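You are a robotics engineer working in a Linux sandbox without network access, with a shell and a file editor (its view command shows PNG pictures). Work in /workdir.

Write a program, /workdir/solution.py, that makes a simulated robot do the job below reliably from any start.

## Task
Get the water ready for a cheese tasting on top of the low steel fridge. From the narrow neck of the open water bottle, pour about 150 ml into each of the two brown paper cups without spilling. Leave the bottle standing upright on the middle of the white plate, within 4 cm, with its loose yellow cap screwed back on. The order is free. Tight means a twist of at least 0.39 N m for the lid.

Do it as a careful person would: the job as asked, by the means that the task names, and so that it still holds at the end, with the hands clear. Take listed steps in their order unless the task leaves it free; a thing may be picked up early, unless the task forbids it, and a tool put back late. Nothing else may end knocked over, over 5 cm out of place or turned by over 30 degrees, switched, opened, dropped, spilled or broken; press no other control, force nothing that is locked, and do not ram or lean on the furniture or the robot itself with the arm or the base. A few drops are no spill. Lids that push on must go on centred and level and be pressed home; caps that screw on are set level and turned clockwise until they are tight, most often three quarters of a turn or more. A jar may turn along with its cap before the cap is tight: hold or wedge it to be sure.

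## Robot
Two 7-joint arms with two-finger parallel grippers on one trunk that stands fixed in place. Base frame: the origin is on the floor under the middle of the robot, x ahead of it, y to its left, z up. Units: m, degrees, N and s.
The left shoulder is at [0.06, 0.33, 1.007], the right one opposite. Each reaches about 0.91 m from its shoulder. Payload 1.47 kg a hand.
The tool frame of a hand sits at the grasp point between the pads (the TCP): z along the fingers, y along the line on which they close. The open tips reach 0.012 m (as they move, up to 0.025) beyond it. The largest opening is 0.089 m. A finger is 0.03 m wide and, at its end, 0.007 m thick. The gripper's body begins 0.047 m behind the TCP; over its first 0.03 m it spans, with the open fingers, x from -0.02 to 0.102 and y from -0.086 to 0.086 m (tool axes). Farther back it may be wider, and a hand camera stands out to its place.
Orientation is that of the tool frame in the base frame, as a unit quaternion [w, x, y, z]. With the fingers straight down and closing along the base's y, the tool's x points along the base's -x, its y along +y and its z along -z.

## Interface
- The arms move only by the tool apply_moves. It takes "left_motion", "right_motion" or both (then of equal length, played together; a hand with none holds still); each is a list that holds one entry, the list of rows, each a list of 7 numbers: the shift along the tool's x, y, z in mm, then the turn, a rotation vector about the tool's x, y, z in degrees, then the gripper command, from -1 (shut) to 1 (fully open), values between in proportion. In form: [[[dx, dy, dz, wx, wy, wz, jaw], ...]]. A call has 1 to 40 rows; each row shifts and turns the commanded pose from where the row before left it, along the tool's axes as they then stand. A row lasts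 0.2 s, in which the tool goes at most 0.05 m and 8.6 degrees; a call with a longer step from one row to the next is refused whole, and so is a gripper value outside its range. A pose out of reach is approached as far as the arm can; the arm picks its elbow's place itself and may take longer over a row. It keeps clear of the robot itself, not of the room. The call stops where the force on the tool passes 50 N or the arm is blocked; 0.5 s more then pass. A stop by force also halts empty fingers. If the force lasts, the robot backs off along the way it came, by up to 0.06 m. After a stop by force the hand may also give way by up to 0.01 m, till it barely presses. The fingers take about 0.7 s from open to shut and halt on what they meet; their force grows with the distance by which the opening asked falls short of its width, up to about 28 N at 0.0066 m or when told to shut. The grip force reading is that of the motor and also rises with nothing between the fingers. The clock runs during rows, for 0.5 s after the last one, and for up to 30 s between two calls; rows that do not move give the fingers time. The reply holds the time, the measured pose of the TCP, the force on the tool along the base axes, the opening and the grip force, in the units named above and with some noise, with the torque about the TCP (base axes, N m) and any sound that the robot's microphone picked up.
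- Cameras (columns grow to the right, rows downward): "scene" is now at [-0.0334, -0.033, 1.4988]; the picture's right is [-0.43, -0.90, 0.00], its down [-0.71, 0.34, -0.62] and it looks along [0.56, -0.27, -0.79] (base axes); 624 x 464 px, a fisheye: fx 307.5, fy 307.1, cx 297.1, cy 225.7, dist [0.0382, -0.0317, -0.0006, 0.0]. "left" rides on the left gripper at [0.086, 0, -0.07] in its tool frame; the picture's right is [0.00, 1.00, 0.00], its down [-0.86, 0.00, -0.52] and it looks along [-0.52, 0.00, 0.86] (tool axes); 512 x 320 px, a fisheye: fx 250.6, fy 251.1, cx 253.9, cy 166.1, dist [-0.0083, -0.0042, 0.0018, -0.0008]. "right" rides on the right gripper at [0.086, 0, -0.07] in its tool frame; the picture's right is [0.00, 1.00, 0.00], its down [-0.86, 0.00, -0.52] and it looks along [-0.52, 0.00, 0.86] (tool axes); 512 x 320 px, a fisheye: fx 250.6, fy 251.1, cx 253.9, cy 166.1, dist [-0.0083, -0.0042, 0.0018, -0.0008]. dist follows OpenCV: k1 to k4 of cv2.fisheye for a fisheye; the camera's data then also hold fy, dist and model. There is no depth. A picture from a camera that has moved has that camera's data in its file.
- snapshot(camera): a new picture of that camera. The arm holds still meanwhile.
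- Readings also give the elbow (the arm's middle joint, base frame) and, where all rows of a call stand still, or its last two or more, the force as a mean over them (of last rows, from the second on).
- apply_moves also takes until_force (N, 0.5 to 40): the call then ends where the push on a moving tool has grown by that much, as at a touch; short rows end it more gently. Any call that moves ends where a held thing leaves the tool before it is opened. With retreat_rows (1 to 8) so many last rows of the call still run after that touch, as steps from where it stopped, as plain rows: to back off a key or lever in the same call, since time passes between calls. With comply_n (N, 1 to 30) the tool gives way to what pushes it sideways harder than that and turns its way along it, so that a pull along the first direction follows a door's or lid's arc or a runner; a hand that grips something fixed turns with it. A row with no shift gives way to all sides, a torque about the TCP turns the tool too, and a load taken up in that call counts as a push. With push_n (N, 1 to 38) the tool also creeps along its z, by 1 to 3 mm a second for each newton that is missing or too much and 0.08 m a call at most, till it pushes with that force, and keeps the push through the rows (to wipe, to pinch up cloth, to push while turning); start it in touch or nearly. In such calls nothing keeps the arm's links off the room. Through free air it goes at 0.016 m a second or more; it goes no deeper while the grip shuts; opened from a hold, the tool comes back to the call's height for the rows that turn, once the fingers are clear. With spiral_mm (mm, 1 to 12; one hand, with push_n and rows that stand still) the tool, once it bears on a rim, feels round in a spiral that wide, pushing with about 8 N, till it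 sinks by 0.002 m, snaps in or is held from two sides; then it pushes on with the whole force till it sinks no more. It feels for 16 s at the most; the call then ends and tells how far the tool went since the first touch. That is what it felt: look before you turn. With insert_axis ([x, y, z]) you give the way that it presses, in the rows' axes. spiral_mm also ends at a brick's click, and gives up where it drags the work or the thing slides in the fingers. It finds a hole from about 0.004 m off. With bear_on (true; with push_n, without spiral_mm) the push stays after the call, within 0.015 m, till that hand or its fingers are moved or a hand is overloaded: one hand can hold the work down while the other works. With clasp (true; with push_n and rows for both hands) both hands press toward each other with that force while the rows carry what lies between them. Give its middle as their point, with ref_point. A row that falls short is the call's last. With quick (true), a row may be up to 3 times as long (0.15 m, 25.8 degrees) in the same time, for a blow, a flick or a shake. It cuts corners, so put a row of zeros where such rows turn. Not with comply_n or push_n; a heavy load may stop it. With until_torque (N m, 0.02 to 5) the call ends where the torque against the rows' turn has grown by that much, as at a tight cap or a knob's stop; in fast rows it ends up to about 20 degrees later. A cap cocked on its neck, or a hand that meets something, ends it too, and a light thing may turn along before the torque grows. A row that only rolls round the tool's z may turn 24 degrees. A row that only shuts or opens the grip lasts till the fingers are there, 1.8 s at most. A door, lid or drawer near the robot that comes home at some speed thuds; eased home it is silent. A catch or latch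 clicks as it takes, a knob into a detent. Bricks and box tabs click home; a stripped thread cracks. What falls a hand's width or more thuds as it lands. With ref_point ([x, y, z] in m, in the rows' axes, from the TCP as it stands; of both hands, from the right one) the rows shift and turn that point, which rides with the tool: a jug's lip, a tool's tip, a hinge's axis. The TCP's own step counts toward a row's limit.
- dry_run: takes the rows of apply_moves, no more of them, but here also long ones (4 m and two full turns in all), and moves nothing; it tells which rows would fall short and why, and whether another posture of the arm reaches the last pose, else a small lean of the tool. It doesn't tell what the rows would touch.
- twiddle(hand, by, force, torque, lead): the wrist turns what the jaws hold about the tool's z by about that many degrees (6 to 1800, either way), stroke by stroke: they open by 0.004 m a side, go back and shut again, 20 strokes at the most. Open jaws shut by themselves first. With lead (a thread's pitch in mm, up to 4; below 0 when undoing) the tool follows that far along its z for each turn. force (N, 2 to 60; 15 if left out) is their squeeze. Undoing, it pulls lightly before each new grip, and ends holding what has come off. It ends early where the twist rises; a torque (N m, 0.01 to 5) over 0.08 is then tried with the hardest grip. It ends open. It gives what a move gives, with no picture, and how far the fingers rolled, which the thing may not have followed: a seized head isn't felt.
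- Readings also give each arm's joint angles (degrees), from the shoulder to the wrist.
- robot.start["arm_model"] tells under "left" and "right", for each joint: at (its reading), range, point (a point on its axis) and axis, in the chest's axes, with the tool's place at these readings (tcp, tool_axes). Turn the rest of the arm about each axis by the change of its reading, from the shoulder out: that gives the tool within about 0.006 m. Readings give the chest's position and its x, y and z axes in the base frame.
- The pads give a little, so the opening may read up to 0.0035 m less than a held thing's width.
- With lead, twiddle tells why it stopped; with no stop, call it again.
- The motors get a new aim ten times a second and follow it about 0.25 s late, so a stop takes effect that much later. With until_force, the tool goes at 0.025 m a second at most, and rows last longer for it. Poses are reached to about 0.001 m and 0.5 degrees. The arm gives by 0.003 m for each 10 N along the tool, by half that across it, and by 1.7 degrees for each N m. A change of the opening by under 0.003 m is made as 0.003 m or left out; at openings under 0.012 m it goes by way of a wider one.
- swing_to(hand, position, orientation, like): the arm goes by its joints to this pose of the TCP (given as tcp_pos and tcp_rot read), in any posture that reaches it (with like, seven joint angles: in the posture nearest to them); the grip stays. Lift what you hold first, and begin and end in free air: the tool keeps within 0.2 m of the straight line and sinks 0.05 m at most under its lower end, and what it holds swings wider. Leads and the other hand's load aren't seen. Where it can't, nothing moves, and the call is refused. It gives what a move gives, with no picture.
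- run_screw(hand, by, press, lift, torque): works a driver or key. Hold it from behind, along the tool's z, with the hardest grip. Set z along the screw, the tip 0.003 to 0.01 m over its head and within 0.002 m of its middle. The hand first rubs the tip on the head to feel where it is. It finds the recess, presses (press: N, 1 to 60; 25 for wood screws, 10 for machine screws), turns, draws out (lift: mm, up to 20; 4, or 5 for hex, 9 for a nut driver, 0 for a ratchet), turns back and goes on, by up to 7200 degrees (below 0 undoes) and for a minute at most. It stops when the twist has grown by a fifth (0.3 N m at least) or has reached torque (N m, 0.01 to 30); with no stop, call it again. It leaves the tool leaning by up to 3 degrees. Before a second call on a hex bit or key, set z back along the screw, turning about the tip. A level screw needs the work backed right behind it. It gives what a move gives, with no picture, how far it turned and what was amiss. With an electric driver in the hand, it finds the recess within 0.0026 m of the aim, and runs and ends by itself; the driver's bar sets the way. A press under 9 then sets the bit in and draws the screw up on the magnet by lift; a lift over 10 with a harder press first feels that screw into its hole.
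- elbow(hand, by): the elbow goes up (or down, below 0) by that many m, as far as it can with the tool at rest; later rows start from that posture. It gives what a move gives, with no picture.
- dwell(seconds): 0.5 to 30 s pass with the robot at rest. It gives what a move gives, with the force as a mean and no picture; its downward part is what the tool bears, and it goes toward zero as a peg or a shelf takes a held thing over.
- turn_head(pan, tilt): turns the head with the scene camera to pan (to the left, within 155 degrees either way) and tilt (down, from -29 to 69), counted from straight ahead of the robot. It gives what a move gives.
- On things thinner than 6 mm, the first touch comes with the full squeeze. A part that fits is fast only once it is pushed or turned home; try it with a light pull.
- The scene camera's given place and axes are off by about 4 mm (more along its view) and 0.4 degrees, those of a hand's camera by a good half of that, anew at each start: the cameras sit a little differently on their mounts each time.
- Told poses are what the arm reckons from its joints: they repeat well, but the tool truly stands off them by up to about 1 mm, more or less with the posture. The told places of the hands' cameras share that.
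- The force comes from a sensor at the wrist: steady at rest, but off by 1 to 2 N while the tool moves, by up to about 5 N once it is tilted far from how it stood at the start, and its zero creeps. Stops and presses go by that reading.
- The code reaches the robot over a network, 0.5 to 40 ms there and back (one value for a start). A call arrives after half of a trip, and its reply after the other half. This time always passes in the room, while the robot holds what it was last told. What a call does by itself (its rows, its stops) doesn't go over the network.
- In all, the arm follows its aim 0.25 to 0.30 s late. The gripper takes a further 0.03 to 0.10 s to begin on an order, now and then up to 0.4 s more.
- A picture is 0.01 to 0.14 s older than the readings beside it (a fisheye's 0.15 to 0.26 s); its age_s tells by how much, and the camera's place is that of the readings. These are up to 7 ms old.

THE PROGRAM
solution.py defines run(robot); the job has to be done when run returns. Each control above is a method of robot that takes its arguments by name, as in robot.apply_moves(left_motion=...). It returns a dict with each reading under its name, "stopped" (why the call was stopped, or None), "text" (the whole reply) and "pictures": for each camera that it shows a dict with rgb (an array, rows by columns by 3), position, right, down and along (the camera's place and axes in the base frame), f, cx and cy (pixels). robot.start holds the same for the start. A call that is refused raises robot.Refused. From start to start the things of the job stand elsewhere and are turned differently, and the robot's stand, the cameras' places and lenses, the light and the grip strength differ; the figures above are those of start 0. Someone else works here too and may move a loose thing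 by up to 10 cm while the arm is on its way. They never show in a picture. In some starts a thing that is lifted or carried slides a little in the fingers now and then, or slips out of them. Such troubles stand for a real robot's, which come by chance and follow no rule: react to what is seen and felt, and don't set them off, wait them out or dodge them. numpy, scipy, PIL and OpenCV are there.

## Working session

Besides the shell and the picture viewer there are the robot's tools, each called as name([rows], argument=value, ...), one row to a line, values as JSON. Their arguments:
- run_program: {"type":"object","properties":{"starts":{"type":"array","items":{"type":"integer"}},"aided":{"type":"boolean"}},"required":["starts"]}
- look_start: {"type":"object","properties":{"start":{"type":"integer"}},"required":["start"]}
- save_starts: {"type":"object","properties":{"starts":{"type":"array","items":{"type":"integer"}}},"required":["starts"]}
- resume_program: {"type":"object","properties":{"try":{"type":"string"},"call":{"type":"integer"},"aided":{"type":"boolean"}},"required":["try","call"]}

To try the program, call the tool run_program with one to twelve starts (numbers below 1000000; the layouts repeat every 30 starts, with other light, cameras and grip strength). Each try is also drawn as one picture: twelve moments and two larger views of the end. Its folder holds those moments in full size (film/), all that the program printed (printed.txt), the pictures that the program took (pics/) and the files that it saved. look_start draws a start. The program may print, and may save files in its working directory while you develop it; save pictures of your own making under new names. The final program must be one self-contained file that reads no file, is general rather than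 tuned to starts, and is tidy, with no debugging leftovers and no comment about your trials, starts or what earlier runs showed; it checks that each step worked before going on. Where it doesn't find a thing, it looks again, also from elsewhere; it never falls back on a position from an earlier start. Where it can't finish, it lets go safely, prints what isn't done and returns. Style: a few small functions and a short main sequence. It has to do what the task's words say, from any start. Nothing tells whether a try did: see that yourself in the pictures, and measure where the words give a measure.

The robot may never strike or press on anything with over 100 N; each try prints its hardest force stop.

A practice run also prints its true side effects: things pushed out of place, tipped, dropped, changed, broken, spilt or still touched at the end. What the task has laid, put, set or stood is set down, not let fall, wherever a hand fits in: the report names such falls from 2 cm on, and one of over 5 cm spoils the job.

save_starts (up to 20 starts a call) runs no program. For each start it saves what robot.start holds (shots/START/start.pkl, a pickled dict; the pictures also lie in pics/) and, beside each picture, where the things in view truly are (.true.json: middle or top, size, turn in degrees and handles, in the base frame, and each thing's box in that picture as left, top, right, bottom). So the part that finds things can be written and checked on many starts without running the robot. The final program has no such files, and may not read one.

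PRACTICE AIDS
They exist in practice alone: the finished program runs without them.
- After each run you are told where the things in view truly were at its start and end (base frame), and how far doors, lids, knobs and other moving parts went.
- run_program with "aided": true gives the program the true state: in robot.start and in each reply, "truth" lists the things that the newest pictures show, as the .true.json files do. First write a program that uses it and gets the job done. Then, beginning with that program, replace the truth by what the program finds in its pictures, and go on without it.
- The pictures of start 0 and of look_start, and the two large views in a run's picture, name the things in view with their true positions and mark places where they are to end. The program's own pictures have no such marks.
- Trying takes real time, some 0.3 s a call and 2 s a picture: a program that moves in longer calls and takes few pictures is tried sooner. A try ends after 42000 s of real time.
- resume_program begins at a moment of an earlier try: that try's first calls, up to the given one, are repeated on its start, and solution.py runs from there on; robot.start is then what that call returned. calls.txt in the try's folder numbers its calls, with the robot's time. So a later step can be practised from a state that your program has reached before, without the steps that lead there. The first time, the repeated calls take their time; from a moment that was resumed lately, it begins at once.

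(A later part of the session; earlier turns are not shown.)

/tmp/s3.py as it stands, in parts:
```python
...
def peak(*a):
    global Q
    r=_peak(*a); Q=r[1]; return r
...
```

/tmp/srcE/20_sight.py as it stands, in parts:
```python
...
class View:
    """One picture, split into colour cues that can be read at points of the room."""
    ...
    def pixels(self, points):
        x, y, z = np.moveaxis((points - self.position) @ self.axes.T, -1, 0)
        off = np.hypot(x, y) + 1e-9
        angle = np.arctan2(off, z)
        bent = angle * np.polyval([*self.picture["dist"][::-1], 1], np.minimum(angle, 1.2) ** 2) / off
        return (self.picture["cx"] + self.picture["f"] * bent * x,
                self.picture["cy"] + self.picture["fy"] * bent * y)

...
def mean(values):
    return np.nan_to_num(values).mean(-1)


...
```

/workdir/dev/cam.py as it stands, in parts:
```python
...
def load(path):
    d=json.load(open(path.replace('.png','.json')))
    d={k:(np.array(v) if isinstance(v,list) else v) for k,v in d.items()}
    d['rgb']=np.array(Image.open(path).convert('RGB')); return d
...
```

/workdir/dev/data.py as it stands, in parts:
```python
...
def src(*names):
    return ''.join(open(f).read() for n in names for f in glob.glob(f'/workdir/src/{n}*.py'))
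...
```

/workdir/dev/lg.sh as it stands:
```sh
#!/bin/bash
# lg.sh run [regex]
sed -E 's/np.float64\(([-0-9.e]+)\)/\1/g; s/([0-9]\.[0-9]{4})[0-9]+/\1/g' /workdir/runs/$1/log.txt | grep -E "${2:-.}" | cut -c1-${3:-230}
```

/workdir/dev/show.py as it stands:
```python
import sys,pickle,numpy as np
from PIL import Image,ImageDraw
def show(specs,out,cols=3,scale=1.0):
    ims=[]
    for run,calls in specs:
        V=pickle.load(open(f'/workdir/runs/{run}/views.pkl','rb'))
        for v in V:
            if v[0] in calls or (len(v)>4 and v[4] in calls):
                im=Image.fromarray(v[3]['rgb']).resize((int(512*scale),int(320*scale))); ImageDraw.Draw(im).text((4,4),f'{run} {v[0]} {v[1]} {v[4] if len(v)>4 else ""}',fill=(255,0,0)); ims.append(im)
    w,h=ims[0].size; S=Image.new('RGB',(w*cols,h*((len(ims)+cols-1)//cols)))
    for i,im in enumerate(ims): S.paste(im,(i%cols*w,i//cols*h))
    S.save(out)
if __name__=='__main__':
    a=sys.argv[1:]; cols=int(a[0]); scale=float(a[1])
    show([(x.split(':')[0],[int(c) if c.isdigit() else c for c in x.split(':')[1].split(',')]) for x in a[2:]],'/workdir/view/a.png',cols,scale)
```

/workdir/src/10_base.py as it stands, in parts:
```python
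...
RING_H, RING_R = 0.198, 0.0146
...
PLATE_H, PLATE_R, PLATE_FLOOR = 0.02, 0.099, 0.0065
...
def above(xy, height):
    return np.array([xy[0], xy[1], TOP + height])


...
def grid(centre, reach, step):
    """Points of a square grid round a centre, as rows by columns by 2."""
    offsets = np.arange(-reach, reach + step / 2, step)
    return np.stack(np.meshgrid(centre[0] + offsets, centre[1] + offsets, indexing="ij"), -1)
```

```bash
cd /workdir && dev/lg.sh 016_start11 'park|swing|REFUSED|FAILED|RAISED|choose|let_go|dry' 230 | head -60; echo; dev/lg.sh 016_start68 'park|swing|REFUSED|FAILED|RAISED|choose|let_go|dry' 230 | head -70
```

```text
[5 14s] park left [  5. -50.  -9. 106.  10.  82. -22.]
[6 14s] park right [ -9. -49.  -6. 106.  19.  84. -30.]
[20 25s] choose left 10 az -20 gap 31 spare 39 from [  4. -51.  -9. 107.  10.  81. -22.]
[29 40s] ring_in_hand left first [ 0.3  1.4 -1.5] q 0.65 swing 0 w 0.0555 [([0.59, 0.052, 0.977], 0, -176.0)]
[34 48s] park left [ 26. -39. -21. 126.  31.  16. -45.]
[36 50s] ring_in_hand left moved [ 1.3 -0.3 -0.3] q 0.66 swing 0 w 0.0553 [([0.527, 0.341, 1.346], 0, -133.0)]
[37 50s] choose left (array([0.508, 0.324]), 0.0065) az -51 gap 91 spare 28 from [ 26. -39. -21. 126.  31.  16. -45.]
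[44 65s] let_go left [0.508, 0.3251, 0.9955] F [-0.1, 0.3, 0.1] w 0.0887 0.1 q [  62.  -69.  -81.  153.   30.   17. -106.] [([0.71, 0.07, 0.876], 0, -90.0)] [([0.506, 0.327, 0.983], 0, -164.0)]
[47 70s] park left [  4. -50.  -9. 107.  10.  82. -22.]
[48 70s] choose right 10 az 20 gap 54 spare 31 from [ -9. -50.  -6. 107.  19.  83. -30.]
[57 83s] ring_in_hand right first [-3.2 -0.   4.8] q 0.65 swing 0 w 0.0553 [([0.503, 0.328, 0.983], 0, -163.0)]
[62 93s] park right [ 14. -36. -13. 123.  47.  21. -56.]
[64 95s] choose right (67.8665, -70) az 20 gap 39 spare 38 from [ 14. -36. -13. 123.  47.  21. -56.]
[66 102s] ring_in_hand right moved [ 0.  -0.8  0.6] q 0.65 swing 0 w 0.0553 [([0.461, -0.08, 1.096], 45, 163.0)]
[71 120s] ring_in_hand right moved [-10.5  -0.8  -5.1] q 0.68 swing 0 w 0.0553 [([0.46, -0.08, 1.093], 40, 163.0)]
[71 120s] fill_cup RAISED Trouble('the bottle has shifted in the hand')
[72 120s] park left [  4. -50.  -9. 107.  10.  82. -22.]
[75 126s] park right [ 15. -37. -14. 124.  46.  20. -56.]
[83 132s] ring_in_hand right moved [-12.4  -0.5  -9.6] q 0.7 swing 0 w 0.0553 [([0.527, -0.34, 1.341], 8, 124.0)]
[83 132s] ring_in_hand right moved [ -8.4  -0.5 -15.6] q 0.6 swing -9 w 0.0553 [([0.527, -0.34, 1.341], 8, 124.0)]
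[83 132s] ring_in_hand right moved [-10.   -0.5 -13.2] q 0.6 swing -6 w 0.0553 [([0.527, -0.34, 1.341], 8, 124.0)]
[83 132s] ring_in_hand right moved [-11.7  -0.5 -10.8] q 0.64 swing -3 w 0.0553 [([0.527, -0.34, 1.341], 8, 124.0)]
[83 132s] ring_in_hand right moved [-12.4  -0.5  -9.6] q 0.7 swing 0 w 0.0553 [([0.527, -0.34, 1.341], 8, 124.0)]
[83 132s] ring_in_hand right moved [-12.2  -0.5  -8.8] q 0.75 swing 3 w 0.0553 [([0.527, -0.34, 1.341], 8, 124.0)]
[83 132s] ring_in_hand right moved [-12.2  -0.5  -8.4] q 0.76 swing 6 w 0.0553 [([0.527, -0.34, 1.341], 8, 124.0)]
[83 132s] ring_in_hand right moved [-11.9  -0.5  -8. ] q 0.76 swing 9 w 0.0553 [([0.527, -0.34, 1.341], 8, 124.0)]
[83 132s] ring_in_hand right moved [-12.   -0.5  -7.2] q 0.75 swing 12 w 0.0553 [([0.527, -0.34, 1.341], 8, 124.0)]
[83 132s] ring_in_hand right moved [-12.7  -0.5  -5.9] q 0.71 swing 15 w 0.0553 [([0.527, -0.34, 1.341], 8, 124.0)]
[83 132s] ring_in_hand right moved [-13.1  -0.5  -5. ] q 0.71 swing 18 w 0.0553 [([0.527, -0.34, 1.341], 8, 124.0)]
[83 132s] ring_in_hand right moved [-12.4  -0.5  -5.4] q 0.61 swing 21 w 0.0553 [([0.527, -0.34, 1.341], 8, 124.0)]
[83 132s] ring_in_hand right moved [-13.5  -0.5  -3.7] q 0.63 swing 24 w 0.0553 [([0.527, -0.34, 1.341], 8, 124.0)]
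[83 132s] follow_swing pitch 19
[84 132s] choose right (array([0.508, 0.324]), 0.0065) az 86 gap 63 spare 32 from [ 15. -37. -14. 124.  46.  20. -56.]
[91 151s] let_go right [0.5084, 0.3247, 1.0022] F [-0.2, 0.0, 0.1] w 0.0887 0.1 q [  54.   40.   -6.   78.  100.   35. -112.] [([0.71, 0.07, 0.876], 0, -90.0)] [([0.506, 0.318, 0.983], 0, -171.0)]
[94 157s] park right [ 14. -53. -11. 108.   2.  80. -16.]
[95 157s] choose right 10 az 20 gap 52 spare 19 from [ 14. -53. -11. 108.   2.  80. -16.]
[104 171s] ring_in_hand right first [-1.6 -0.5  4.2] q 0.66 swing 0 w 0.0555 [([0.505, 0.319, 0.983], 0, -171.0)]
[109 182s] park right [ 37. -43. -29. 127.   9.  13. -29.]
[111 183s] choose right (62.6126, -85) az 20 gap 30 spare 28 from [ 37. -43. -29. 127.   9.  13. -29.]
[113 190s] ring_in_hand right moved [-0.3 -0.5  0.3] q 0.66 swing 0 w 0.0555 [([0.458, -0.073, 1.096], 46, -164.0)]
[118 208s] ring_in_hand right moved [-0.3 -0.3  0.3] q 0.67 swing 0 w 0.0555 [([0.457, -0.073, 1.095], 46, -163.0)]
[122 222s] ring_in_hand right moved [-0.3 -0.   0.3] q 0.67 swing 0 w 0.0555 [([0.456, -0.073, 1.096], 46, -163.0)]
[129 240s] choose right (69.3124, -85) az 20 gap 46 spare 31 from [ 33. -42. -26. 127.  17.  14. -34.]
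[131 247s] ring_in_hand right moved [-5.1 -0.3 -0.9] q 0.65 swing 0 w 0.0555 [([0.393, -0.326, 1.094], 44, -158.0)]
[136 267s] ring_in_hand right moved [-5.1 -0.5 -0.6] q 0.66 swing 0 w 0.0555 [([0.392, -0.325, 1.095], 44, -158.0)]
[140 282s] ring_in_hand right moved [-4.7 -0.5 -0.6] q 0.66 swing 0 w 0.0555 [([0.391, -0.325, 1.095], 44, -158.0)]
[147 301s] choose left (array([0.715, 0.07 ]), 52) az -2 gap 31 spare 54 from [  4. -51.  -9. 107.  10.  82. -22.]
[156 319s] ring_in_hand right moved [-3.5 -0.3 -0.9] q 0.63 swing 0 w 0.0555 [([0.529, -0.34, 1.347], 2, 155.0)]
[157 319s] choose right (array([0.508, 0.324]), 0.0065) az 56 gap 60 spare 17 from [ 31. -41. -25. 127.  19.  14. -36.]
[164 337s] let_go right [0.5091, 0.3226, 0.9964] F [-0.6, 0.3, 0.1] w 0.0887 0.1 q [ 69.  49. -24.  91.  -8. -39.  23.] [([0.533, 0.34, 1.334], 0, -108.0)] [([0.508, 0.325, 0.983], 0, -169.0)]
[167 344s] park right [ 123.   48. -175.  103.   48.  103.  -53.]
[167 344s] choose RAISED Trouble('there is no free way for the right arm')
[167 344s] steady_bottle RAISED Trouble('there is no free way for the right arm')
[168 344s] park left [-19. -13.   6.  79.  21.  80. -29.]
[169 352s] swing_to []
[169 352s] swing right [0.3301, -0.3404, 1.3597] F [-0.3, 0.4, 0.1] w 0.0887 0.0 q [ -8. -49.  -6. 106.  19.  84. -29.]
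[169 352s] park right [ -8. -49.  -6. 106.  19.  84. -29.]
[208 391s] survey RAISED Trouble("the bottle can't be found")
[209 391s] park left [-46. -14.  26.  78.  29.  84. -34.]
[210 391s] park right [ -5. -49.  -7. 106.  16.  84. -28.]

[5 14s] park left [  5. -51.  -9. 107.  10.  82. -21.]
[6 14s] park right [ -7. -49.  -6. 106.  18.  84. -29.]
[20 25s] choose right 17 az 20 gap 17 spare 51 from [ -7. -49.  -6. 106.  18.  84. -29.]
[29 41s] ring_in_hand right first [ 3.8  1.7 -0. ] q 0.74 swing 0 w 0.056 [([0.674, -0.013, 0.977], 1, 148.0)]
[34 50s] park right [  8. -34. -11. 119.  37.  30. -46.]
[36 51s] choose right (40.3833, -85) az 20 gap 32 spare 33 from [  8. -34. -11. 119.  38.  30. -46.]
[38 59s] ring_in_hand right moved [ 0.6 -0.3  0. ] q 0.73 swing 0 w 0.056 [([0.69, -0.086, 1.089], 40, 115.0)]
[43 79s] ring_in_hand right moved [ 0.6 -0.8 -0. ] q 0.75 swing 0 w 0.0557 [([0.689, -0.087, 1.089], 41, 115.0)]
[48 95s] ring_in_hand right moved [-3.2 -0.3 -0.6] q 0.76 swing 0 w 0.056 [([0.689, -0.086, 1.088], 39, 111.0)]
[52 108s] ring_in_hand right moved [-11.   -0.3  -2.4] q 0.7 swing 0 w 0.0557 [([0.69, -0.086, 1.088], 36, 109.0)]
[52 108s] fill_cup RAISED Trouble('the bottle has shifted in the hand')
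[53 108s] park left [  5. -50.  -9. 106.  10.  82. -22.]
[56 115s] park right [ 10. -35. -12. 120.  37.  29. -46.]
[64 120s] ring_in_hand right moved [-11.4  -0.   -2.1] q 0.71 swing 0 w 0.0557 [([0.534, -0.339, 1.343], 7, 95.0)]
[64 120s] ring_in_hand right moved [-10.8  -0.   -5.2] q 0.55 swing -9 w 0.0557 [([0.534, -0.339, 1.343], 7, 95.0)]
[64 120s] ring_in_hand right moved [-11.3  -0.   -3.9] q 0.59 swing -6 w 0.0557 [([0.534, -0.339, 1.343], 7, 95.0)]
[64 120s] ring_in_hand right moved [-12.   -0.   -2.2] q 0.63 swing -3 w 0.0557 [([0.534, -0.339, 1.343], 7, 95.0)]
[64 120s] ring_in_hand right moved [-11.4  -0.   -2.1] q 0.71 swing 0 w 0.0557 [([0.534, -0.339, 1.343], 7, 95.0)]
[64 120s] ring_in_hand right moved [-11.4  -0.   -1.5] q 0.74 swing 3 w 0.0557 [([0.534, -0.339, 1.343], 7, 95.0)]
[64 120s] ring_in_hand right moved [-11.9  -0.3  -0.1] q 0.72 swing 6 w 0.0557 [([0.534, -0.339, 1.343], 7, 95.0)]
[64 120s] ring_in_hand right moved [-11.3  -0.3   0.1] q 0.74 swing 9 w 0.0557 [([0.534, -0.339, 1.343], 7, 95.0)]
[64 120s] ring_in_hand right moved [-11.6  -0.3   0.7] q 0.72 swing 12 w 0.0557 [([0.534, -0.339, 1.343], 7, 95.0)]
[64 120s] ring_in_hand right moved [-12.4  -0.3   2.4] q 0.72 swing 15 w 0.0557 [([0.534, -0.339, 1.343], 7, 95.0)]
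[64 120s] ring_in_hand right moved [-12.4  -0.3   2.9] q 0.71 swing 18 w 0.0557 [([0.534, -0.339, 1.343], 7, 95.0)]
[64 120s] ring_in_hand right moved [-12.3  -0.3   3.1] q 0.67 swing 21 w 0.0557 [([0.534, -0.339, 1.343], 7, 95.0)]
[64 120s] ring_in_hand right moved [-21.1   0.8  14. ] q 0.17 swing 24 w 0.0557 [([0.534, -0.339, 1.343], 7, 95.0)]
[64 120s] follow_swing pitch 20
[65 120s] choose right (array([0.532, 0.244]), 0.0065) az 71 gap 98 spare 30 from [ 10. -35. -12. 120.  37.  29. -46.]
[72 137s] let_go right [0.5319, 0.2435, 1.0131] F [-3.6, -0.2, -0.3] w 0.0888 0.0 q [  49.   28.   -0.   93.  113.   22. -122.] [([0.71, 0.07, 0.876], 0, -90.0)] [([0.537, 0.254, 0.983], 1, 146.0)]
[75 143s] park right [  8. -51. -10. 106.   7.  82. -19.]
[76 143s] choose right 10 az 20 gap 55 spare 21 from [  8. -51. -10. 106.   7.  82. -19.]
[85 156s] ring_in_hand right first [-2.2  1.4  3. ] q 0.65 swing 0 w 0.056 [([0.536, 0.257, 0.983], 0, 147.0)]
[90 167s] park right [ 29. -41. -23. 127.  25.  15. -40.]
[92 168s] choose right (45.0981, -85) az 20 gap 20 spare 30 from [ 29. -40. -23. 127.  25.  15. -40.]
[94 176s] ring_in_hand right moved [-1.3 -0.6 -0.3] q 0.65 swing 0 w 0.0557 [([0.685, -0.106, 1.091], 46, 137.0)]
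[98 188s] ring_in_hand right moved [-1.6 -0.  -0. ] q 0.65 swing 0 w 0.0557 [([0.686, -0.106, 1.093], 45, 138.0)]
[105 207s] choose right (75.8762, -85) az 20 gap 90 spare 31 from [ 24. -39. -20. 126.  34.  17. -47.]
[107 214s] ring_in_hand right moved [-1.3  0.3 -0.3] q 0.67 swing 0 w 0.0557 [([0.428, -0.139, 1.094], 45, 168.0)]
[112 234s] ring_in_hand right moved [-1.   0.3 -0.3] q 0.67 swing 0 w 0.0557 [([0.425, -0.139, 1.094], 45, 168.0)]
[117 250s] ring_in_hand right moved [-10.7  -0.   -4.2] q 0.71 swing 0 w 0.0557 [([0.424, -0.14, 1.092], 41, 171.0)]
[117 250s] fill_cup RAISED Trouble('the bottle has shifted in the hand')
[118 250s] park left [  4. -51.  -9. 107.  11.  82. -22.]
[121 256s] park right [ 24. -39. -20. 125.  34.  17. -47.]
[129 262s] ring_in_hand right moved [-11.1  -0.6  -3.6] q 0.73 swing 0 w 0.0557 [([0.529, -0.341, 1.345], 6, 124.0)]
[129 262s] ring_in_hand right moved [-9.5 -0.6 -7.1] q 0.55 swing -9 w 0.0557 [([0.529, -0.341, 1.345], 6, 124.0)]
[129 262s] ring_in_hand right moved [-10.6  -0.6  -5.4] q 0.62 swing -6 w 0.0557 [([0.529, -0.341, 1.345], 6, 124.0)]
[129 262s] ring_in_hand right moved [-9.6 -0.6 -5.6] q 0.65 swing -3 w 0.0557 [([0.529, -0.341, 1.345], 6, 124.0)]
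[129 262s] ring_in_hand right moved [-11.1  -0.6  -3.6] q 0.73 swing 0 w 0.0557 [([0.529, -0.341, 1.345], 6, 124.0)]
[129 262s] ring_in_hand right moved [-11.2  -0.6  -3. ] q 0.78 swing 3 w 0.0557 [([0.529, -0.341, 1.345], 6, 124.0)]
[129 262s] ring_in_hand right moved [-11.   -0.6  -2.4] q 0.79 swing 6 w 0.0557 [([0.529, -0.341, 1.345], 6, 124.0)]
[129 262s] ring_in_hand right moved [-11.   -0.6  -2. ] q 0.76 swing 9 w 0.0557 [([0.529, -0.341, 1.345], 6, 124.0)]
[129 262s] ring_in_hand right moved [-11.4  -0.8  -0.7] q 0.7 swing 12 w 0.0557 [([0.529, -0.341, 1.345], 6, 124.0)]
[129 262s] ring_in_hand right moved [-12.7  -0.8   0.8] q 0.67 swing 15 w 0.0557 [([0.529, -0.341, 1.345], 6, 124.0)]
[129 262s] ring_in_hand right moved [-12.9  -0.6   1.3] q 0.65 swing 18 w 0.0557 [([0.529, -0.341, 1.345], 6, 124.0)]
[129 262s] ring_in_hand right moved [-11.2  -0.8   0.4] q 0.52 swing 21 w 0.0557 [([0.529, -0.341, 1.345], 6, 124.0)]
[129 262s] ring_in_hand right moved [-10.6  -0.6   0.2] q 0.41 swing 24 w 0.0557 [([0.529, -0.341, 1.345], 6, 124.0)]
[129 262s] follow_swing pitch 16
[130 262s] choose right (array([0.532, 0.244]), 0.0065) az 41 gap 111 spare 11 from [ 24. -39. -20. 125.  34.  17. -47.]
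[137 280s] let_go right [0.5319, 0.2433, 1.0053] F [-4.4, -0.7, -0.5] w 0.0888 0.0 q [ 26.  48.  50.  96.  40. -49. -60.] [([0.71, 0.07, 0.876], 0, -90.0)] [([0.532, 0.243, 0.983], 0, 145.0)]
[139 285s] swing_to []
[139 285s] swing right [0.33, -0.3407, 1.3602] F [-2.9, -0.6, -0.6] w 0.0888 0.1 q [ -9. -49.  -6. 106.  19.  84. -30.]
[139 285s] park right [ -9. -49.  -6. 106.  19.  84. -30.]
[140 285s] choose right 10 az 20 gap 36 spare 31 from [ -9. -49.  -6. 106.  19.  84. -30.]
[149 300s] ring_in_hand right first [1.6 2.2 2.7] q 0.62 swing 0 w 0.056 [([0.529, 0.245, 0.983], 1, 145.0)]
[154 311s] park right [ 14. -36. -13. 124.  48.  21. -56.]
[156 312s] choose right (70.7832, -85) az 20 gap 95 spare 31 from [ 14. -36. -13. 124.  48.  21. -56.]
[158 320s] ring_in_hand right moved [-4.4 -0.8 -2.1] q 0.67 swing 0 w 0.0557 [([0.423, -0.129, 1.093], 45, 135.0)]
[162 332s] ring_in_hand right moved [-4.7 -0.6 -1.5] q 0.65 swing 0 w 0.0557 [([0.423, -0.129, 1.092], 45, 135.0)]
[166 345s] ring_in_hand right moved [-12.4  -0.6  -3.6] q 0.75 swing 0 w 0.0547 [([0.422, -0.13, 1.092], 42, 138.0)]
[166 345s] fill_cup RAISED Trouble('the bottle has shifted in the hand')
```

```bash
cd /workdir && dev/lg.sh 016_start70 'park|swing|REFUSED|FAILED|RAISED|choose|let_go|dry|twiddle|cap_h' 260 | tail -30; cat dev/tik.py | head -40; cat dev/data.py
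```

```text
[57 123s] ring_in_hand right moved [-0.6 -0.3 -0.3] q 0.62 swing 0 w 0.056 [([0.45, -0.136, 1.092], 46, 91.0)]
[61 138s] ring_in_hand right moved [-0.6 -0.8 -0.3] q 0.61 swing 0 w 0.056 [([0.451, -0.135, 1.092], 46, 91.0)]
[68 158s] choose left (array([0.71, 0.02]), 52) az -15 gap 29 spare 41 from [-11. -49.  -6. 106.  20.  85. -31.]
[77 175s] ring_in_hand right moved [ 0.3 -0.   0. ] q 0.62 swing 0 w 0.056 [([0.535, -0.337, 1.349], 0, 114.0)]
[78 175s] choose right (array([0.556, 0.244]), 0.0065) az 49 gap 73 spare 23 from [ 114.   16. -153.   97.  -98.  -61.  103.]
[85 192s] let_go right [0.5561, 0.2432, 0.9943] F [-0.7, 0.1, 0.2] w 0.0883 0.0 q [ 87.  63. -65.  98. -17. -49.  64.] [([0.537, 0.338, 1.336], 0, -95.0)] [([0.558, 0.246, 0.983], 0, 143.0)]
[87 199s] swing_to []
[87 199s] swing right [0.3303, -0.3406, 1.3597] F [-0.5, -0.1, 0.4] w 0.0883 0.1 q [ 13. -52. -11. 107.   4.  81. -16.]
[87 199s] park right [ 13. -52. -11. 107.   4.  81. -16.]
[88 199s] choose right 0 az 20 gap 44 spare 31 from [ 13. -52. -11. 107.   4.  81. -16.]
[96 212s] ring_in_hand right first [14.   0.3 -5.7] q 0.51 swing 0 w 0.0547 [([0.557, 0.249, 0.983], 1, 144.0)]
[97 212s] choose left None az -50 gap 29 spare 60 from [-36. -13.  20.  78.  26.  82. -32.]
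[102 219s] cap_height 7.4 [([0.557, 0.249, 1.089], 0, -125.0)]
[103 219s] cap_height 7.4 [([0.557, 0.249, 1.089], 0, -125.0)]
[104 220s] let_go left [0.5522, 0.2529, 1.1136] F [-0.5, 0.6, -0.7] w 0.0506 0.0 q [-25. -16.  20. 119.  42.  59. -72.] [([0.557, 0.249, 1.089], 0, -125.0)] [([0.557, 0.249, 0.983], 0, 146.0)]
[107 245s] twiddle ['fingers rolled: 231.0', 'strokes: 3', 'stopped: the twist at the wrist rose to the torque asked for']
[108 249s] GO FAILED screw_cap [ 0.002 56.412] [0.556  0.2484 1.1445] left [0.5566, 0.249, 1.1431] F [-0.3, 0.4, 0.1] w 0.0506 0.0 q [ -29.   75.  139.   72.  -87.  140. -175.]
[108 249s] screw_cap RAISED Trouble('the left arm did not get to its place')
[110 253s] swing_to []
[110 253s] swing left [0.3296, 0.3403, 1.3601] F [-0.7, 0.6, -0.8] w 0.0506 0.1 q [-11. -49.  -6. 106.  20.  84. -31.]
[110 253s] park left [-11. -49.  -6. 106.  20.  84. -31.]
[111 255s] let_go right [0.5542, 0.2365, 1.0008] F [-0.4, -0.2, -0.3] w 0.089 0.1 q [  69.   39.  -36.   98.  141.   64. -134.] [([0.557, 0.248, 1.086], 0, -28.0)] [([0.557, 0.248, 0.983], 0, 146.0)]
[114 261s] park right [  8. -51. -10. 107.   7.  81. -20.]
[128 273s] choose right 0 az 20 gap 43 spare 33 from [  7. -51. -10. 107.   8.  81. -20.]
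[136 287s] ring_in_hand right first [ 8.  -0.8 -5.4] q 0.55 swing 0 w 0.0541 [([0.558, 0.249, 0.983], 0, 146.0)]
[139 305s] twiddle ['fingers rolled: 1.0', 'strokes: 2', 'stopped: the twist at the wrist rose to the torque asked for']
[141 306s] cap_height 4.2 [([0.557, 0.248, 1.086], 0, -32.0)]
[144 311s] park left [ -6. -50.  -7. 107.  17.  83. -28.]
[145 312s] let_go right [0.5557, 0.2424, 1.0005] F [-0.7, -0.1, -0.1] w 0.089 0.0 q [  59.   35.  -21.   97.  140.   55. -141.] [([0.557, 0.248, 1.086], 0, -32.0)] [([0.557, 0.248, 0.983], 0, 148.0)]
[148 318s] park right [  4. -51.  -9. 107.  10.  82. -21.]
import sys; sys.path.insert(0,'dev')
from data import *
from lib0 import Arm,quat2mat
exec(src('10'))
np.set_printoptions(precision=0,suppress=True,linewidth=200)
def P(r,h): return Pose(r[h+'_tcp_pos'],quat2mat(r[h+'_tcp_rot']))
def follow(A,q,poses,W=np.ones(7),k0=0,lam=1e-4,wo=0.25):
    p,R,_,_=A.fk(q); cur=Pose(p,R); mid=A.lim.mean(1); half=(A.lim[:,1]-A.lim[:,0])/2
    for g in poses:
        m,d=cur.gap(g); n=int(max(m/0.01,d/2))+1
        for k in range(1,n+1):
            t=cur.toward(g,k/n)
            for it in range(3):
                pp,RR,Pt,Ax=A.fk(q); e=np.r_[t.position-pp,wo*turn_between(RR,t.axes)]
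                J=np.vstack([np.cross(Ax,pp-Pt).T,wo*Ax.T])*W
                Ji=J.T@np.linalg.inv(J@J.T+lam*np.eye(6))
                q=q+W*(Ji@e+(np.eye(7)-Ji@J)@(-k0*(q-mid)/half))
                q=np.clip(q,A.lim[:,0],A.lim[:,1])
        cur=g
    return q
if __name__=='__main__':
  for s in (4,0,7,23):
    V=pickle.load(open(f'runs/013_start{s}/views.pkl','rb')); A=Arm(pickle.load(open(f'shots/{s}/start.pkl','rb')),'right')
    for i in (3,4,6,7):
        a,b=V[i][2],V[i+1][2]
        print(s,i,np.array(a['right_joint angles']),'->',np.array(b['right_joint angles']),[np.degrees(follow(A,np.radians(a['right_joint angles']),[P(b,'right')],k0=k))-b['right_joint angles'] for k in (0,0.003)])
import pickle,json,glob,re,time,sys
from PIL import Image
def src(*names):
    return ''.join(open(f).read() for n in names for f in glob.glob(f'/workdir/src/{n}*.py'))
def truth_of(s):
    out={}
    for c in ['scene','left','right']:
        for t in json.load(open(f'/workdir/shots/{s%30}/pics/000_{c}.true.json'))['things']:
            out.setdefault(t['name'],set()).add(tuple(t['centre'][:2]))
    return {k:sorted(v) for k,v in out.items()}
def surveys():
    for f in sorted(glob.glob('/workdir/runs/*/survey.pkl')):
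        yield int(re.search(r'start(\d+)',f).group(1)),pickle.load(open(f,'rb'))[0]
def starts():
    for s in range(30):
        d=pickle.load(open(f'/workdir/shots/{s}/start.pkl','rb')); yield s,[d['pictures'][c] for c in ('scene','left','right')]
def surveys2():
    for f in sorted(glob.glob('/workdir/runs/*/survey2.pkl')):
        yield (int(re.search(r'start(\d+)',f).group(1)),*pickle.load(open(f,'rb')))
```

```bash
cd /workdir && dev/lg.sh 016_start68 'park|swing |swing_to|REFUSED|FAILED|RAISED|choose|let_go|dry' 330 | grep -v ring_in | tail -40; grep -h "REFUSED" runs/*/log.txt | cut -c1-330 | sort | uniq | head -20
```

```text
[204 405s] park right [ 33. -42. -26. 127.  18.  14. -35.]
[206 407s] choose right (75.7832, -85) az 20 gap 86 spare 30 from [ 33. -42. -26. 127.  18.  14. -35.]
[211 421s] choose left (array([0.715, 0.07 ]), 52) az -22 gap 61 spare 45 from [  3. -50.  -9. 107.  11.  82. -23.]
[221 439s] choose right (array([0.532, 0.244]), 0.0065) az 51 gap 43 spare 18 from [ 32. -41. -26. 126.  19.  15. -36.]
[228 456s] let_go right [0.5312, 0.2438, 0.997] F [-4.4, -1.0, -0.3] w 0.0888 0.0 q [ 76.  45. -37. 105.  -9. -46.  31.] [([0.535, 0.341, 1.336], 0, -89.0)] [([0.539, 0.252, 0.983], 0, 155.0)]
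[231 463s] park right [  74.  -30.  -29.   65.  150.  -95. -172.]
[231 463s] choose RAISED Trouble('there is no free way for the right arm')
[231 463s] steady_bottle RAISED Trouble('there is no free way for the right arm')
[232 463s] park left [ -6. -12.  -3.  78.  17.  80. -27.]
[232 463s] swing_to REFUSED it found no way there; nothing moved
[233 465s] swing right [0.3302, -0.3397, 1.3591] F [-2.7, -1.0, -0.5] w 0.0888 0.0 q [  74.  -31.  -28.   67.  150.  -94. -172.]
[233 465s] park right [  74.  -31.  -28.   67.  150.  -94. -172.]
[247 476s] choose left (array([0.482, 0.01 ]), 52) az -17 gap 46 spare 38 from [-15. -12.   4.  79.  20.  81. -28.]
[251 491s] let_go left [0.4774, 0.012, 0.9006] F [0.1, -0.5, 0.4] w 0.0496 0.1 q [-57. -19. 100. 143.  14.   0.  18.] [([0.481, 0.012, 0.876], 0, -86.0)] [([0.539, 0.252, 0.983], 0, 155.0)]
[254 496s] park left [ -1. -50.  -8. 107.  14.  83. -25.]
[255 496s] choose left (array([0.482, 0.01 ]), 52) az -17 gap 46 spare 38 from [ -1. -50.  -8. 107.  14.  83. -25.]
[263 514s] choose RAISED Trouble('there is no free way for the right arm')
[263 514s] steady_bottle RAISED Trouble('there is no free way for the right arm')
[264 514s] park left [-15. -13.   4.  79.  20.  80. -28.]
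[264 514s] swing_to REFUSED it found no way there; nothing moved
[265 515s] swing right [0.3295, -0.3402, 1.3605] F [-2.7, -0.5, -0.9] w 0.0888 0.0 q [  76.  -31.  -28.   67.  148.  -95. -170.]
[265 515s] park right [  76.  -31.  -28.   67.  148.  -95. -170.]
[287 538s] GO FAILED survey [0.047 3.844] [ 0.48 -0.1   1.33] right [0.4792, -0.1474, 1.3278] F [-2.6, -1.1, -1.3] w 0.0888 0.2 q [ 175.  -24.  -96.   41.  118.  -94. -149.]
[287 538s] survey RAISED Trouble('the right arm did not get to its place')
[288 538s] park left [-31. -13.  16.  79.  24.  82. -31.]
[290 545s] swing_to []
[290 545s] swing right [0.3303, -0.3396, 1.3598] F [-3.0, -0.9, -1.1] w 0.0888 0.0 q [-40. -48.   1. 104.  39.  95. -45.]
[290 545s] park right [-40. -48.   1. 104.  39.  95. -45.]
[304 557s] choose left (array([0.482, 0.07 ]), 52) az -52 gap 34 spare 34 from [-39. -14.  22.  78.  27.  83. -33.]
[308 571s] let_go left [0.4795, 0.0741, 0.9012] F [0.7, -0.3, 0.3] w 0.0504 0.1 q [-22.  -5.  55. 142.  77.  15. -88.] [([0.481, 0.073, 0.876], 0, -128.0)] [([0.539, 0.252, 0.983], 0, 155.0)]
[311 576s] park left [-33. -48.   0. 105.  34.  92. -42.]
[312 576s] choose left (array([0.482, 0.07 ]), 52) az -42 gap 35 spare 34 from [-33. -48.   0. 105.  34.  92. -42.]
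[321 593s] choose right 0 az 20 gap 33 spare 16 from [-29. -48.  -1. 105.  32.  90. -40.]
[330 604s] choose left None az -49 gap 29 spare 60 from [-47. -15.  27.  79.  30.  84. -34.]
[337 612s] let_go left [0.5361, 0.2566, 1.1154] F [0.4, 0.2, 0.5] w 0.0496 0.0 q [-36. -21.  27. 122.  48.  62. -75.] [([0.539, 0.254, 1.089], 1, -135.0)] [([0.539, 0.253, 0.983], 1, 154.0)]
[344 654s] swing_to []
[344 654s] swing left [0.3301, 0.3404, 1.3595] F [0.3, -0.3, 0.6] w 0.0504 0.1 q [  5. -51.  -9. 107.   9.  82. -21.]
[344 654s] park left [  5. -51.  -9. 107.   9.  82. -21.]
[345 655s] let_go right [0.5364, 0.2464, 1.0006] F [-3.8, -0.6, -0.2] w 0.0883 0.1 q [  18.   37.   32.   96.  131.   39. -159.] [([0.538, 0.251, 1.086], 0, -46.0)] [([0.538, 0.251, 0.983], 0, 149.0)]
[348 662s] park right [-19. -49.  -4. 106.  26.  87. -35.]
[232 463s] swing_to REFUSED it found no way there; nothing moved
[264 514s] swing_to REFUSED it found no way there; nothing moved
```

```bash
cd /workdir && cat > /tmp/s4.py <<'E'
import sys; sys.path.insert(0,'dev')
from data import *
exec(src('10','20','30','40','50'))
np.set_printoptions(precision=2,suppress=True,linewidth=200)
G=grid((0.66,0.02),0.56,0.005)[40:-40]
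out=[]
for f in sorted(glob.glob('runs/01[46]_start*/views.pkl')):
    V=pickle.load(open(f,'rb')); grp=[]; cnt=0
    for v in V:
        if v[4]=='survey':
            grp.append(v)
            if v[1]=='scene':
                g,grp=grp,[]
                b=[t for x in g for t in x[2].get('truth',[]) if t['name']=='water bottle']; l=[t for x in g for t in x[2].get('truth',[]) if t['name']=='lid']
                r=g[-1][2]
                if 0.05<r['right_grip_width']<0.06 and r['right_finger_force']>3: continue
                cnt+=1
                if cnt>5: continue
                c=np.array(b[-1]['centre']) if b else None
                ok=c is not None and abs(c[2]-0.98)<0.012 and b[-1]['tilt']<5
                foot=PLATE_FLOOR if ok and c[2]>0.98 else 0
                closed=bool(ok and l and np.linalg.norm(np.array(l[-1]['centre'][:2])-c[:2])<0.01 and l[-1]['centre'][2]<1.1 and l[-1]['centre'][2]>1.0)
                W=[View(x[3]) for x in g]; sc=partial(closed_score if closed else bottle_score,foot=foot)
                S=np.array([sc(w,G) for w in W],np.float32)
                out.append((f.split('/')[1],g[0][0],[x[1][0] for x in g],c if ok else None,closed,foot,S))
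pickle.dump(out,open('/tmp/s4.pkl','wb'))
E
time python3 /tmp/s4.py
cat > /tmp/s5.py <<'E'
import sys; sys.path.insert(0,'dev')
from data import *
exec(src('10'))
G=grid((0.66,0.02),0.56,0.005)[40:-40]
for run,n,cams,c,closed,foot,S in pickle.load(open('/tmp/s4.pkl','rb')):
    o=[]
    for w in (0,0.5,0.8):
        T=((1-w)*S+w*ndimage.maximum_filter(S,(1,3,3))).mean(0)
        near=np.linalg.norm(G-c[:2],axis=-1)<0.02 if c is not None else np.zeros(T.shape,bool)
        far=np.linalg.norm(G-c[:2],axis=-1)>0.04 if c is not None else ~near
        k=np.unravel_index(T.argmax(),T.shape)
        o.append('%.2f/%.2f e%2.0f'%(T[near].max(initial=0),T[far].max(),1000*np.linalg.norm(G[k]-c[:2]) if c is not None else 0))
    print(run,n,''.join(cams),'closed' if closed else 'none' if c is None else 'open',foot,'   '.join(o))
E
python3 /tmp/s5.py
```

```text
014_start11 6 lllrrrs open 0 0.41/0.10 e 6   0.57/0.11 e 6   0.67/0.13 e 6
014_start2 6 lllrrrs open 0 0.69/0.18 e 3   0.79/0.22 e 3   0.85/0.26 e 3
014_start2 121 lllrrrs closed 0 0.61/0.05 e 4   0.67/0.05 e 4   0.71/0.05 e 4
014_start2 156 lllrrrs closed 0.0065 0.54/0.05 e 7   0.56/0.10 e 7   0.59/0.13 e 4
014_start20 6 lllrrrs open 0 0.52/0.17 e 5   0.61/0.20 e 5   0.72/0.21 e 3
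014_start20 103 lllrrrs closed 0.0065 0.66/0.05 e 1   0.69/0.06 e 1   0.71/0.07 e 1
014_start20 116 lllrrrs closed 0.0065 0.68/0.04 e 1   0.71/0.04 e 1   0.73/0.05 e 1
014_start20 129 lllrrrs closed 0.0065 0.55/0.06 e 4   0.58/0.06 e 1   0.60/0.06 e 1
014_start20 142 lllrrrs closed 0.0065 0.66/0.05 e 1   0.70/0.06 e 1   0.72/0.07 e 1
014_start22 6 lllrrrs open 0 0.56/0.21 e 1   0.59/0.22 e 1   0.63/0.23 e 4
014_start22 110 lllrrrs closed 0.0065 0.48/0.06 e 1   0.53/0.06 e 1   0.57/0.07 e 5
014_start23 6 lllrrrs open 0 0.65/0.19 e 4   0.73/0.21 e 4   0.78/0.22 e 4
014_start23 113 lllrrrs closed 0.0065 0.57/0.05 e 1   0.61/0.06 e 6   0.63/0.06 e 6
014_start7 6 lllrrrs open 0 0.83/0.15 e 3   0.88/0.18 e 3   0.90/0.19 e 3
014_start7 114 lllrrrs closed 0 0.68/0.05 e 3   0.73/0.05 e 3   0.76/0.06 e 3
014_start7 127 lllrrrs closed 0 0.72/0.05 e 3   0.74/0.05 e 3   0.76/0.06 e 3
014_start7 140 lllrrrs closed 0 0.72/0.05 e 3   0.75/0.05 e 3   0.77/0.06 e 3
014_start7 153 lllrrrs closed 0 0.70/0.05 e 3   0.73/0.05 e 3   0.74/0.06 e 3
016_start11 8 lllrrrs open 0 0.46/0.09 e 6   0.60/0.10 e 6   0.69/0.15 e 6
016_start11 171 lllrrrs open 0.0065 0.07/0.10 e581   0.20/0.10 e 9   0.34/0.13 e 9
016_start11 184 lllrrrs open 0.0065 0.05/0.11 e561   0.17/0.14 e12   0.27/0.16 e 9
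016_start11 197 lllrrrs open 0.0065 0.13/0.11 e 7   0.22/0.15 e 7   0.30/0.22 e 9
016_start11 212 lllrrrs open 0.0065 0.08/0.09 e579   0.20/0.11 e 9   0.36/0.14 e 9
016_start20 8 lllrrrs open 0 0.53/0.16 e 5   0.64/0.19 e 3   0.74/0.21 e 3
016_start20 121 lllrrrs closed 0.0065 0.66/0.05 e 4   0.70/0.06 e 4   0.71/0.07 e 4
016_start61 8 lllrrrs open 0 0.74/0.23 e 5   0.81/0.25 e 5   0.86/0.27 e 5
016_start61 124 lllrrrs closed 0.0065 0.61/0.06 e 2   0.63/0.06 e 2   0.64/0.07 e 2
016_start62 8 lllrrrs open 0 0.83/0.13 e 3   0.88/0.19 e 3   0.92/0.22 e 3
016_start62 87 lllrrrs none 0 0.00/0.11 e 0   0.00/0.18 e 0   0.00/0.22 e 0
016_start62 100 lllrrrs none 0 0.00/0.08 e 0   0.00/0.09 e 0   0.00/0.13 e 0
016_start62 113 lllrrrs none 0 0.00/0.12 e 0   0.00/0.15 e 0   0.00/0.17 e 0
016_start62 128 lllrrrs none 0 0.00/0.12 e 0   0.00/0.18 e 0   0.00/0.22 e 0
016_start63 8 lllrrrs open 0 0.59/0.07 e 2   0.67/0.10 e 2   0.72/0.12 e 2
016_start63 123 lllrrrs closed 0.0065 0.66/0.05 e 3   0.68/0.05 e 3   0.70/0.06 e 3
016_start68 8 lllrrrs open 0 0.38/0.08 e 3   0.50/0.14 e 3   0.58/0.18 e 3
016_start68 235 lllrrrs open 0.0065 0.29/0.09 e 3   0.38/0.12 e 3   0.44/0.14 e 3
016_start68 267 lllrrrs open 0.0065 0.27/0.09 e 3   0.38/0.12 e 3   0.44/0.14 e 3
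016_start68 280 lllrlllrrrs open 0.0065 0.30/0.03 e 3   0.38/0.06 e 3   0.43/0.08 e 3
016_start68 350 lllrrrs closed 0.0065 0.66/0.05 e 3   0.69/0.05 e 3   0.70/0.06 e 3
016_start7 8 lllrrrs open 0 0.84/0.14 e 3   0.88/0.18 e 3   0.90/0.20 e 3
016_start7 103 lllrrrs none 0 0.00/0.16 e 0   0.00/0.19 e 0   0.00/0.20 e 0
016_start7 116 lllrrrs none 0 0.00/0.08 e 0   0.00/0.11 e 0   0.00/0.13 e 0
016_start7 129 lllrrrs none 0 0.00/0.13 e 0   0.00/0.17 e 0   0.00/0.19 e 0
016_start7 144 lllrrrs none 0 0.00/0.15 e 0   0.00/0.19 e 0   0.00/0.21 e 0
016_start70 8 lllrrrs open 0 0.62/0.07 e 2   0.68/0.10 e 2   0.71/0.12 e 2
016_start70 116 lllrrrs closed 0.0065 0.70/0.06 e 3   0.71/0.07 e 3   0.72/0.07 e 3
016_start70 150 lllrrrs closed 0.0065 0.71/0.06 e 3   0.72/0.07 e 3   0.73/0.07 e 3
016_start72 8 lllrrrs open 0 0.66/0.16 e 4   0.71/0.19 e 4   0.73/0.21 e 4
016_start72 194 lllrrrs closed 0.0065 0.73/0.06 e 1   0.74/0.07 e 1   0.75/0.07 e 1
016_start77 8 lllrrrs open 0 0.79/0.09 e 1   0.85/0.13 e 1   0.89/0.16 e 1
016_start77 191 lllrrrs closed 0 0.67/0.05 e 4   0.71/0.06 e 4   0.73/0.07 e 4
016_start77 232 lllrrrs closed 0.0065 0.61/0.05 e 5   0.63/0.07 e 5   0.65/0.11 e 5
016_start81 8 lllrrrs open 0 0.50/0.11 e 2   0.53/0.16 e 2   0.55/0.19 e 2
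016_start81 294 lllrrrs closed 0.0065 0.57/0.06 e 4   0.59/0.07 e 4   0.61/0.08 e 4
016_start89 8 lllrrrs open 0 0.48/0.19 e 4   0.57/0.23 e 4   0.62/0.25 e 9
016_start89 123 lllrrrs closed 0.0065 0.61/0.04 e 4   0.63/0.05 e 4   0.64/0.05 e 4
real	0m56.782s
user	0m53.278s
sys	0m3.216s
```

```bash
cd /workdir && cat > /tmp/s6.py <<'E'
import sys; sys.path.insert(0,'dev')
from data import *
exec(src('10','20','30','40','50'))
np.set_printoptions(precision=2,suppress=True,linewidth=200)
for run,lo,hi,xy in (('016_start11',8,19,(0.59,0.052)),('016_start11',170,183,(0.508,0.325)),('016_start11',184,196,(0.508,0.325)),('016_start68',234,247,(0.539,0.252))):
    V=[v for v in pickle.load(open(f'runs/{run}/views.pkl','rb')) if lo<=v[0]<=hi]; W=[View(v[3]) for v in V]
    foot=PLATE_FLOOR if lo>20 else 0
    sc=partial(bottle_score,foot=foot); print(run)
    for v,w in zip(V,W):
        p,q=peak([w],sc,grid(xy,0.025,0.001)); p2,q2=peak([w],partial(ring_score,foot=foot),grid(xy,0.025,0.001))
        print('  ',v[0],v[1],w.position,((p-xy)*1000).round(),round(q,2),'ring',((p2-xy)*1000).round(),round(q2,2),np.round(w.pixels(above(xy,RING_H))))
E
python3 /tmp/s6.py; python3 dev/show.py 3 1 016_start11:171,173,175,177,179,181,182
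```

```text
016_start11
   8 left [0.39 0.26 1.38] [5. 1.] 1.05 ring [2. 1.] 0.96 [330. 131.]
   10 left [0.39 0.1  1.38] [ 5. -1.] 0.61 ring [ 5. -2.] 0.71 [269. 154.]
   12 left [0.34 0.34 1.47] [4. 2.] 0.98 ring [4. 2.] 0.9 [341.  60.]
   14 right [ 0.39 -0.26  1.38] [11. 10.] 0.86 ring [ 9. 10.] 0.99 [133. 115.]
   16 right [ 0.39 -0.1   1.38] [10.  5.] 0.83 ring [7. 4.] 1.0 [174. 147.]
   18 right [ 0.34 -0.34  1.47] [12. 10.] 0.8 ring [12. 10.] 0.93 [130.  52.]
   19 scene [-0.02 -0.    1.51] [ 8. -3.] 0.49 ring [ 8. -3.] 0.56 [275. 177.]
016_start11
   171 left [0.39 0.26 1.38] [ 2. -1.] 0.71 ring [ 2. -1.] 0.89 [176. 229.]
   173 left [0.39 0.1  1.38] [ 1. -3.] 0.83 ring [ 1. -3.] 1.0 [ 94. 225.]
   175 left [0.55 0.33 1.47] [ -8. -16.] 0.22 ring [ -5. -16.] 0.41 [268. 222.]
   177 right [ 0.39 -0.26  1.38] [ 7. 20.] 0.54 ring [ 7. 21.] 0.62 [ 39. 119.]
   179 right [ 0.39 -0.1   1.38] [ 7. 12.] 0.76 ring [ 6. 12.] 0.86 [ 43. 171.]
   181 right [ 0.34 -0.34  1.47] [11. 21.] 0.38 ring [11. 22.] 0.47 [50. 65.]
   182 scene [-0.02 -0.    1.51] [12.  1.] 0.63 ring [12.  0.] 0.79 [160. 200.]
016_start11
   184 left [0.49 0.25 1.44] [-12. -19.] -0.01 ring [-12. -19.] 0.19 [201. 232.]
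   186 left [0.49 0.1  1.44] [ 3. -2.] 0.76 ring [ 3. -2.] 0.94 [115. 230.]
   188 left [0.56 0.33 1.47] [-4.  4.] 0.27 ring [-4.  4.] 0.43 [268. 221.]
   190 right [ 0.49 -0.25  1.44] [ 5. 16.] 0.56 ring [ 6. 16.] 0.66 [ 30. 116.]
   192 right [ 0.49 -0.1   1.44] [5. 8.] 0.82 ring [5. 8.] 0.94 [ 48. 173.]
   194 right [ 0.34 -0.34  1.47] [11. 18.] 0.39 ring [11. 18.] 0.49 [50. 66.]
   195 scene [-0.02 -0.    1.51] [12.  1.] 0.65 ring [12.  1.] 0.81 [160. 200.]
016_start68
   235 left [0.39 0.26 1.38] [ 1. -2.] 0.42 ring [ 1. -2.] 0.62 [220. 193.]
   237 left [0.39 0.1  1.38] [2. 0.] 0.82 ring [2. 0.] 0.98 [137. 201.]
   239 left [0.55 0.33 1.47] [ 1. -1.] 0.29 ring [ 2. -1.] 0.46 [303. 187.]
   241 right [ 0.39 -0.26  1.38] [2. 8.] 0.55 ring [2. 8.] 0.62 [ 61. 117.]
   243 right [ 0.39 -0.1   1.38] [1. 5.] 0.89 ring [1. 5.] 0.97 [ 71. 161.]
   245 right [ 0.34 -0.34  1.47] [5. 6.] 0.57 ring [5. 6.] 0.63 [70. 59.]
   246 scene [-0.02  0.    1.51] [19. 12.] 0.59 ring [19. 13.] 0.76 [192. 190.]
```

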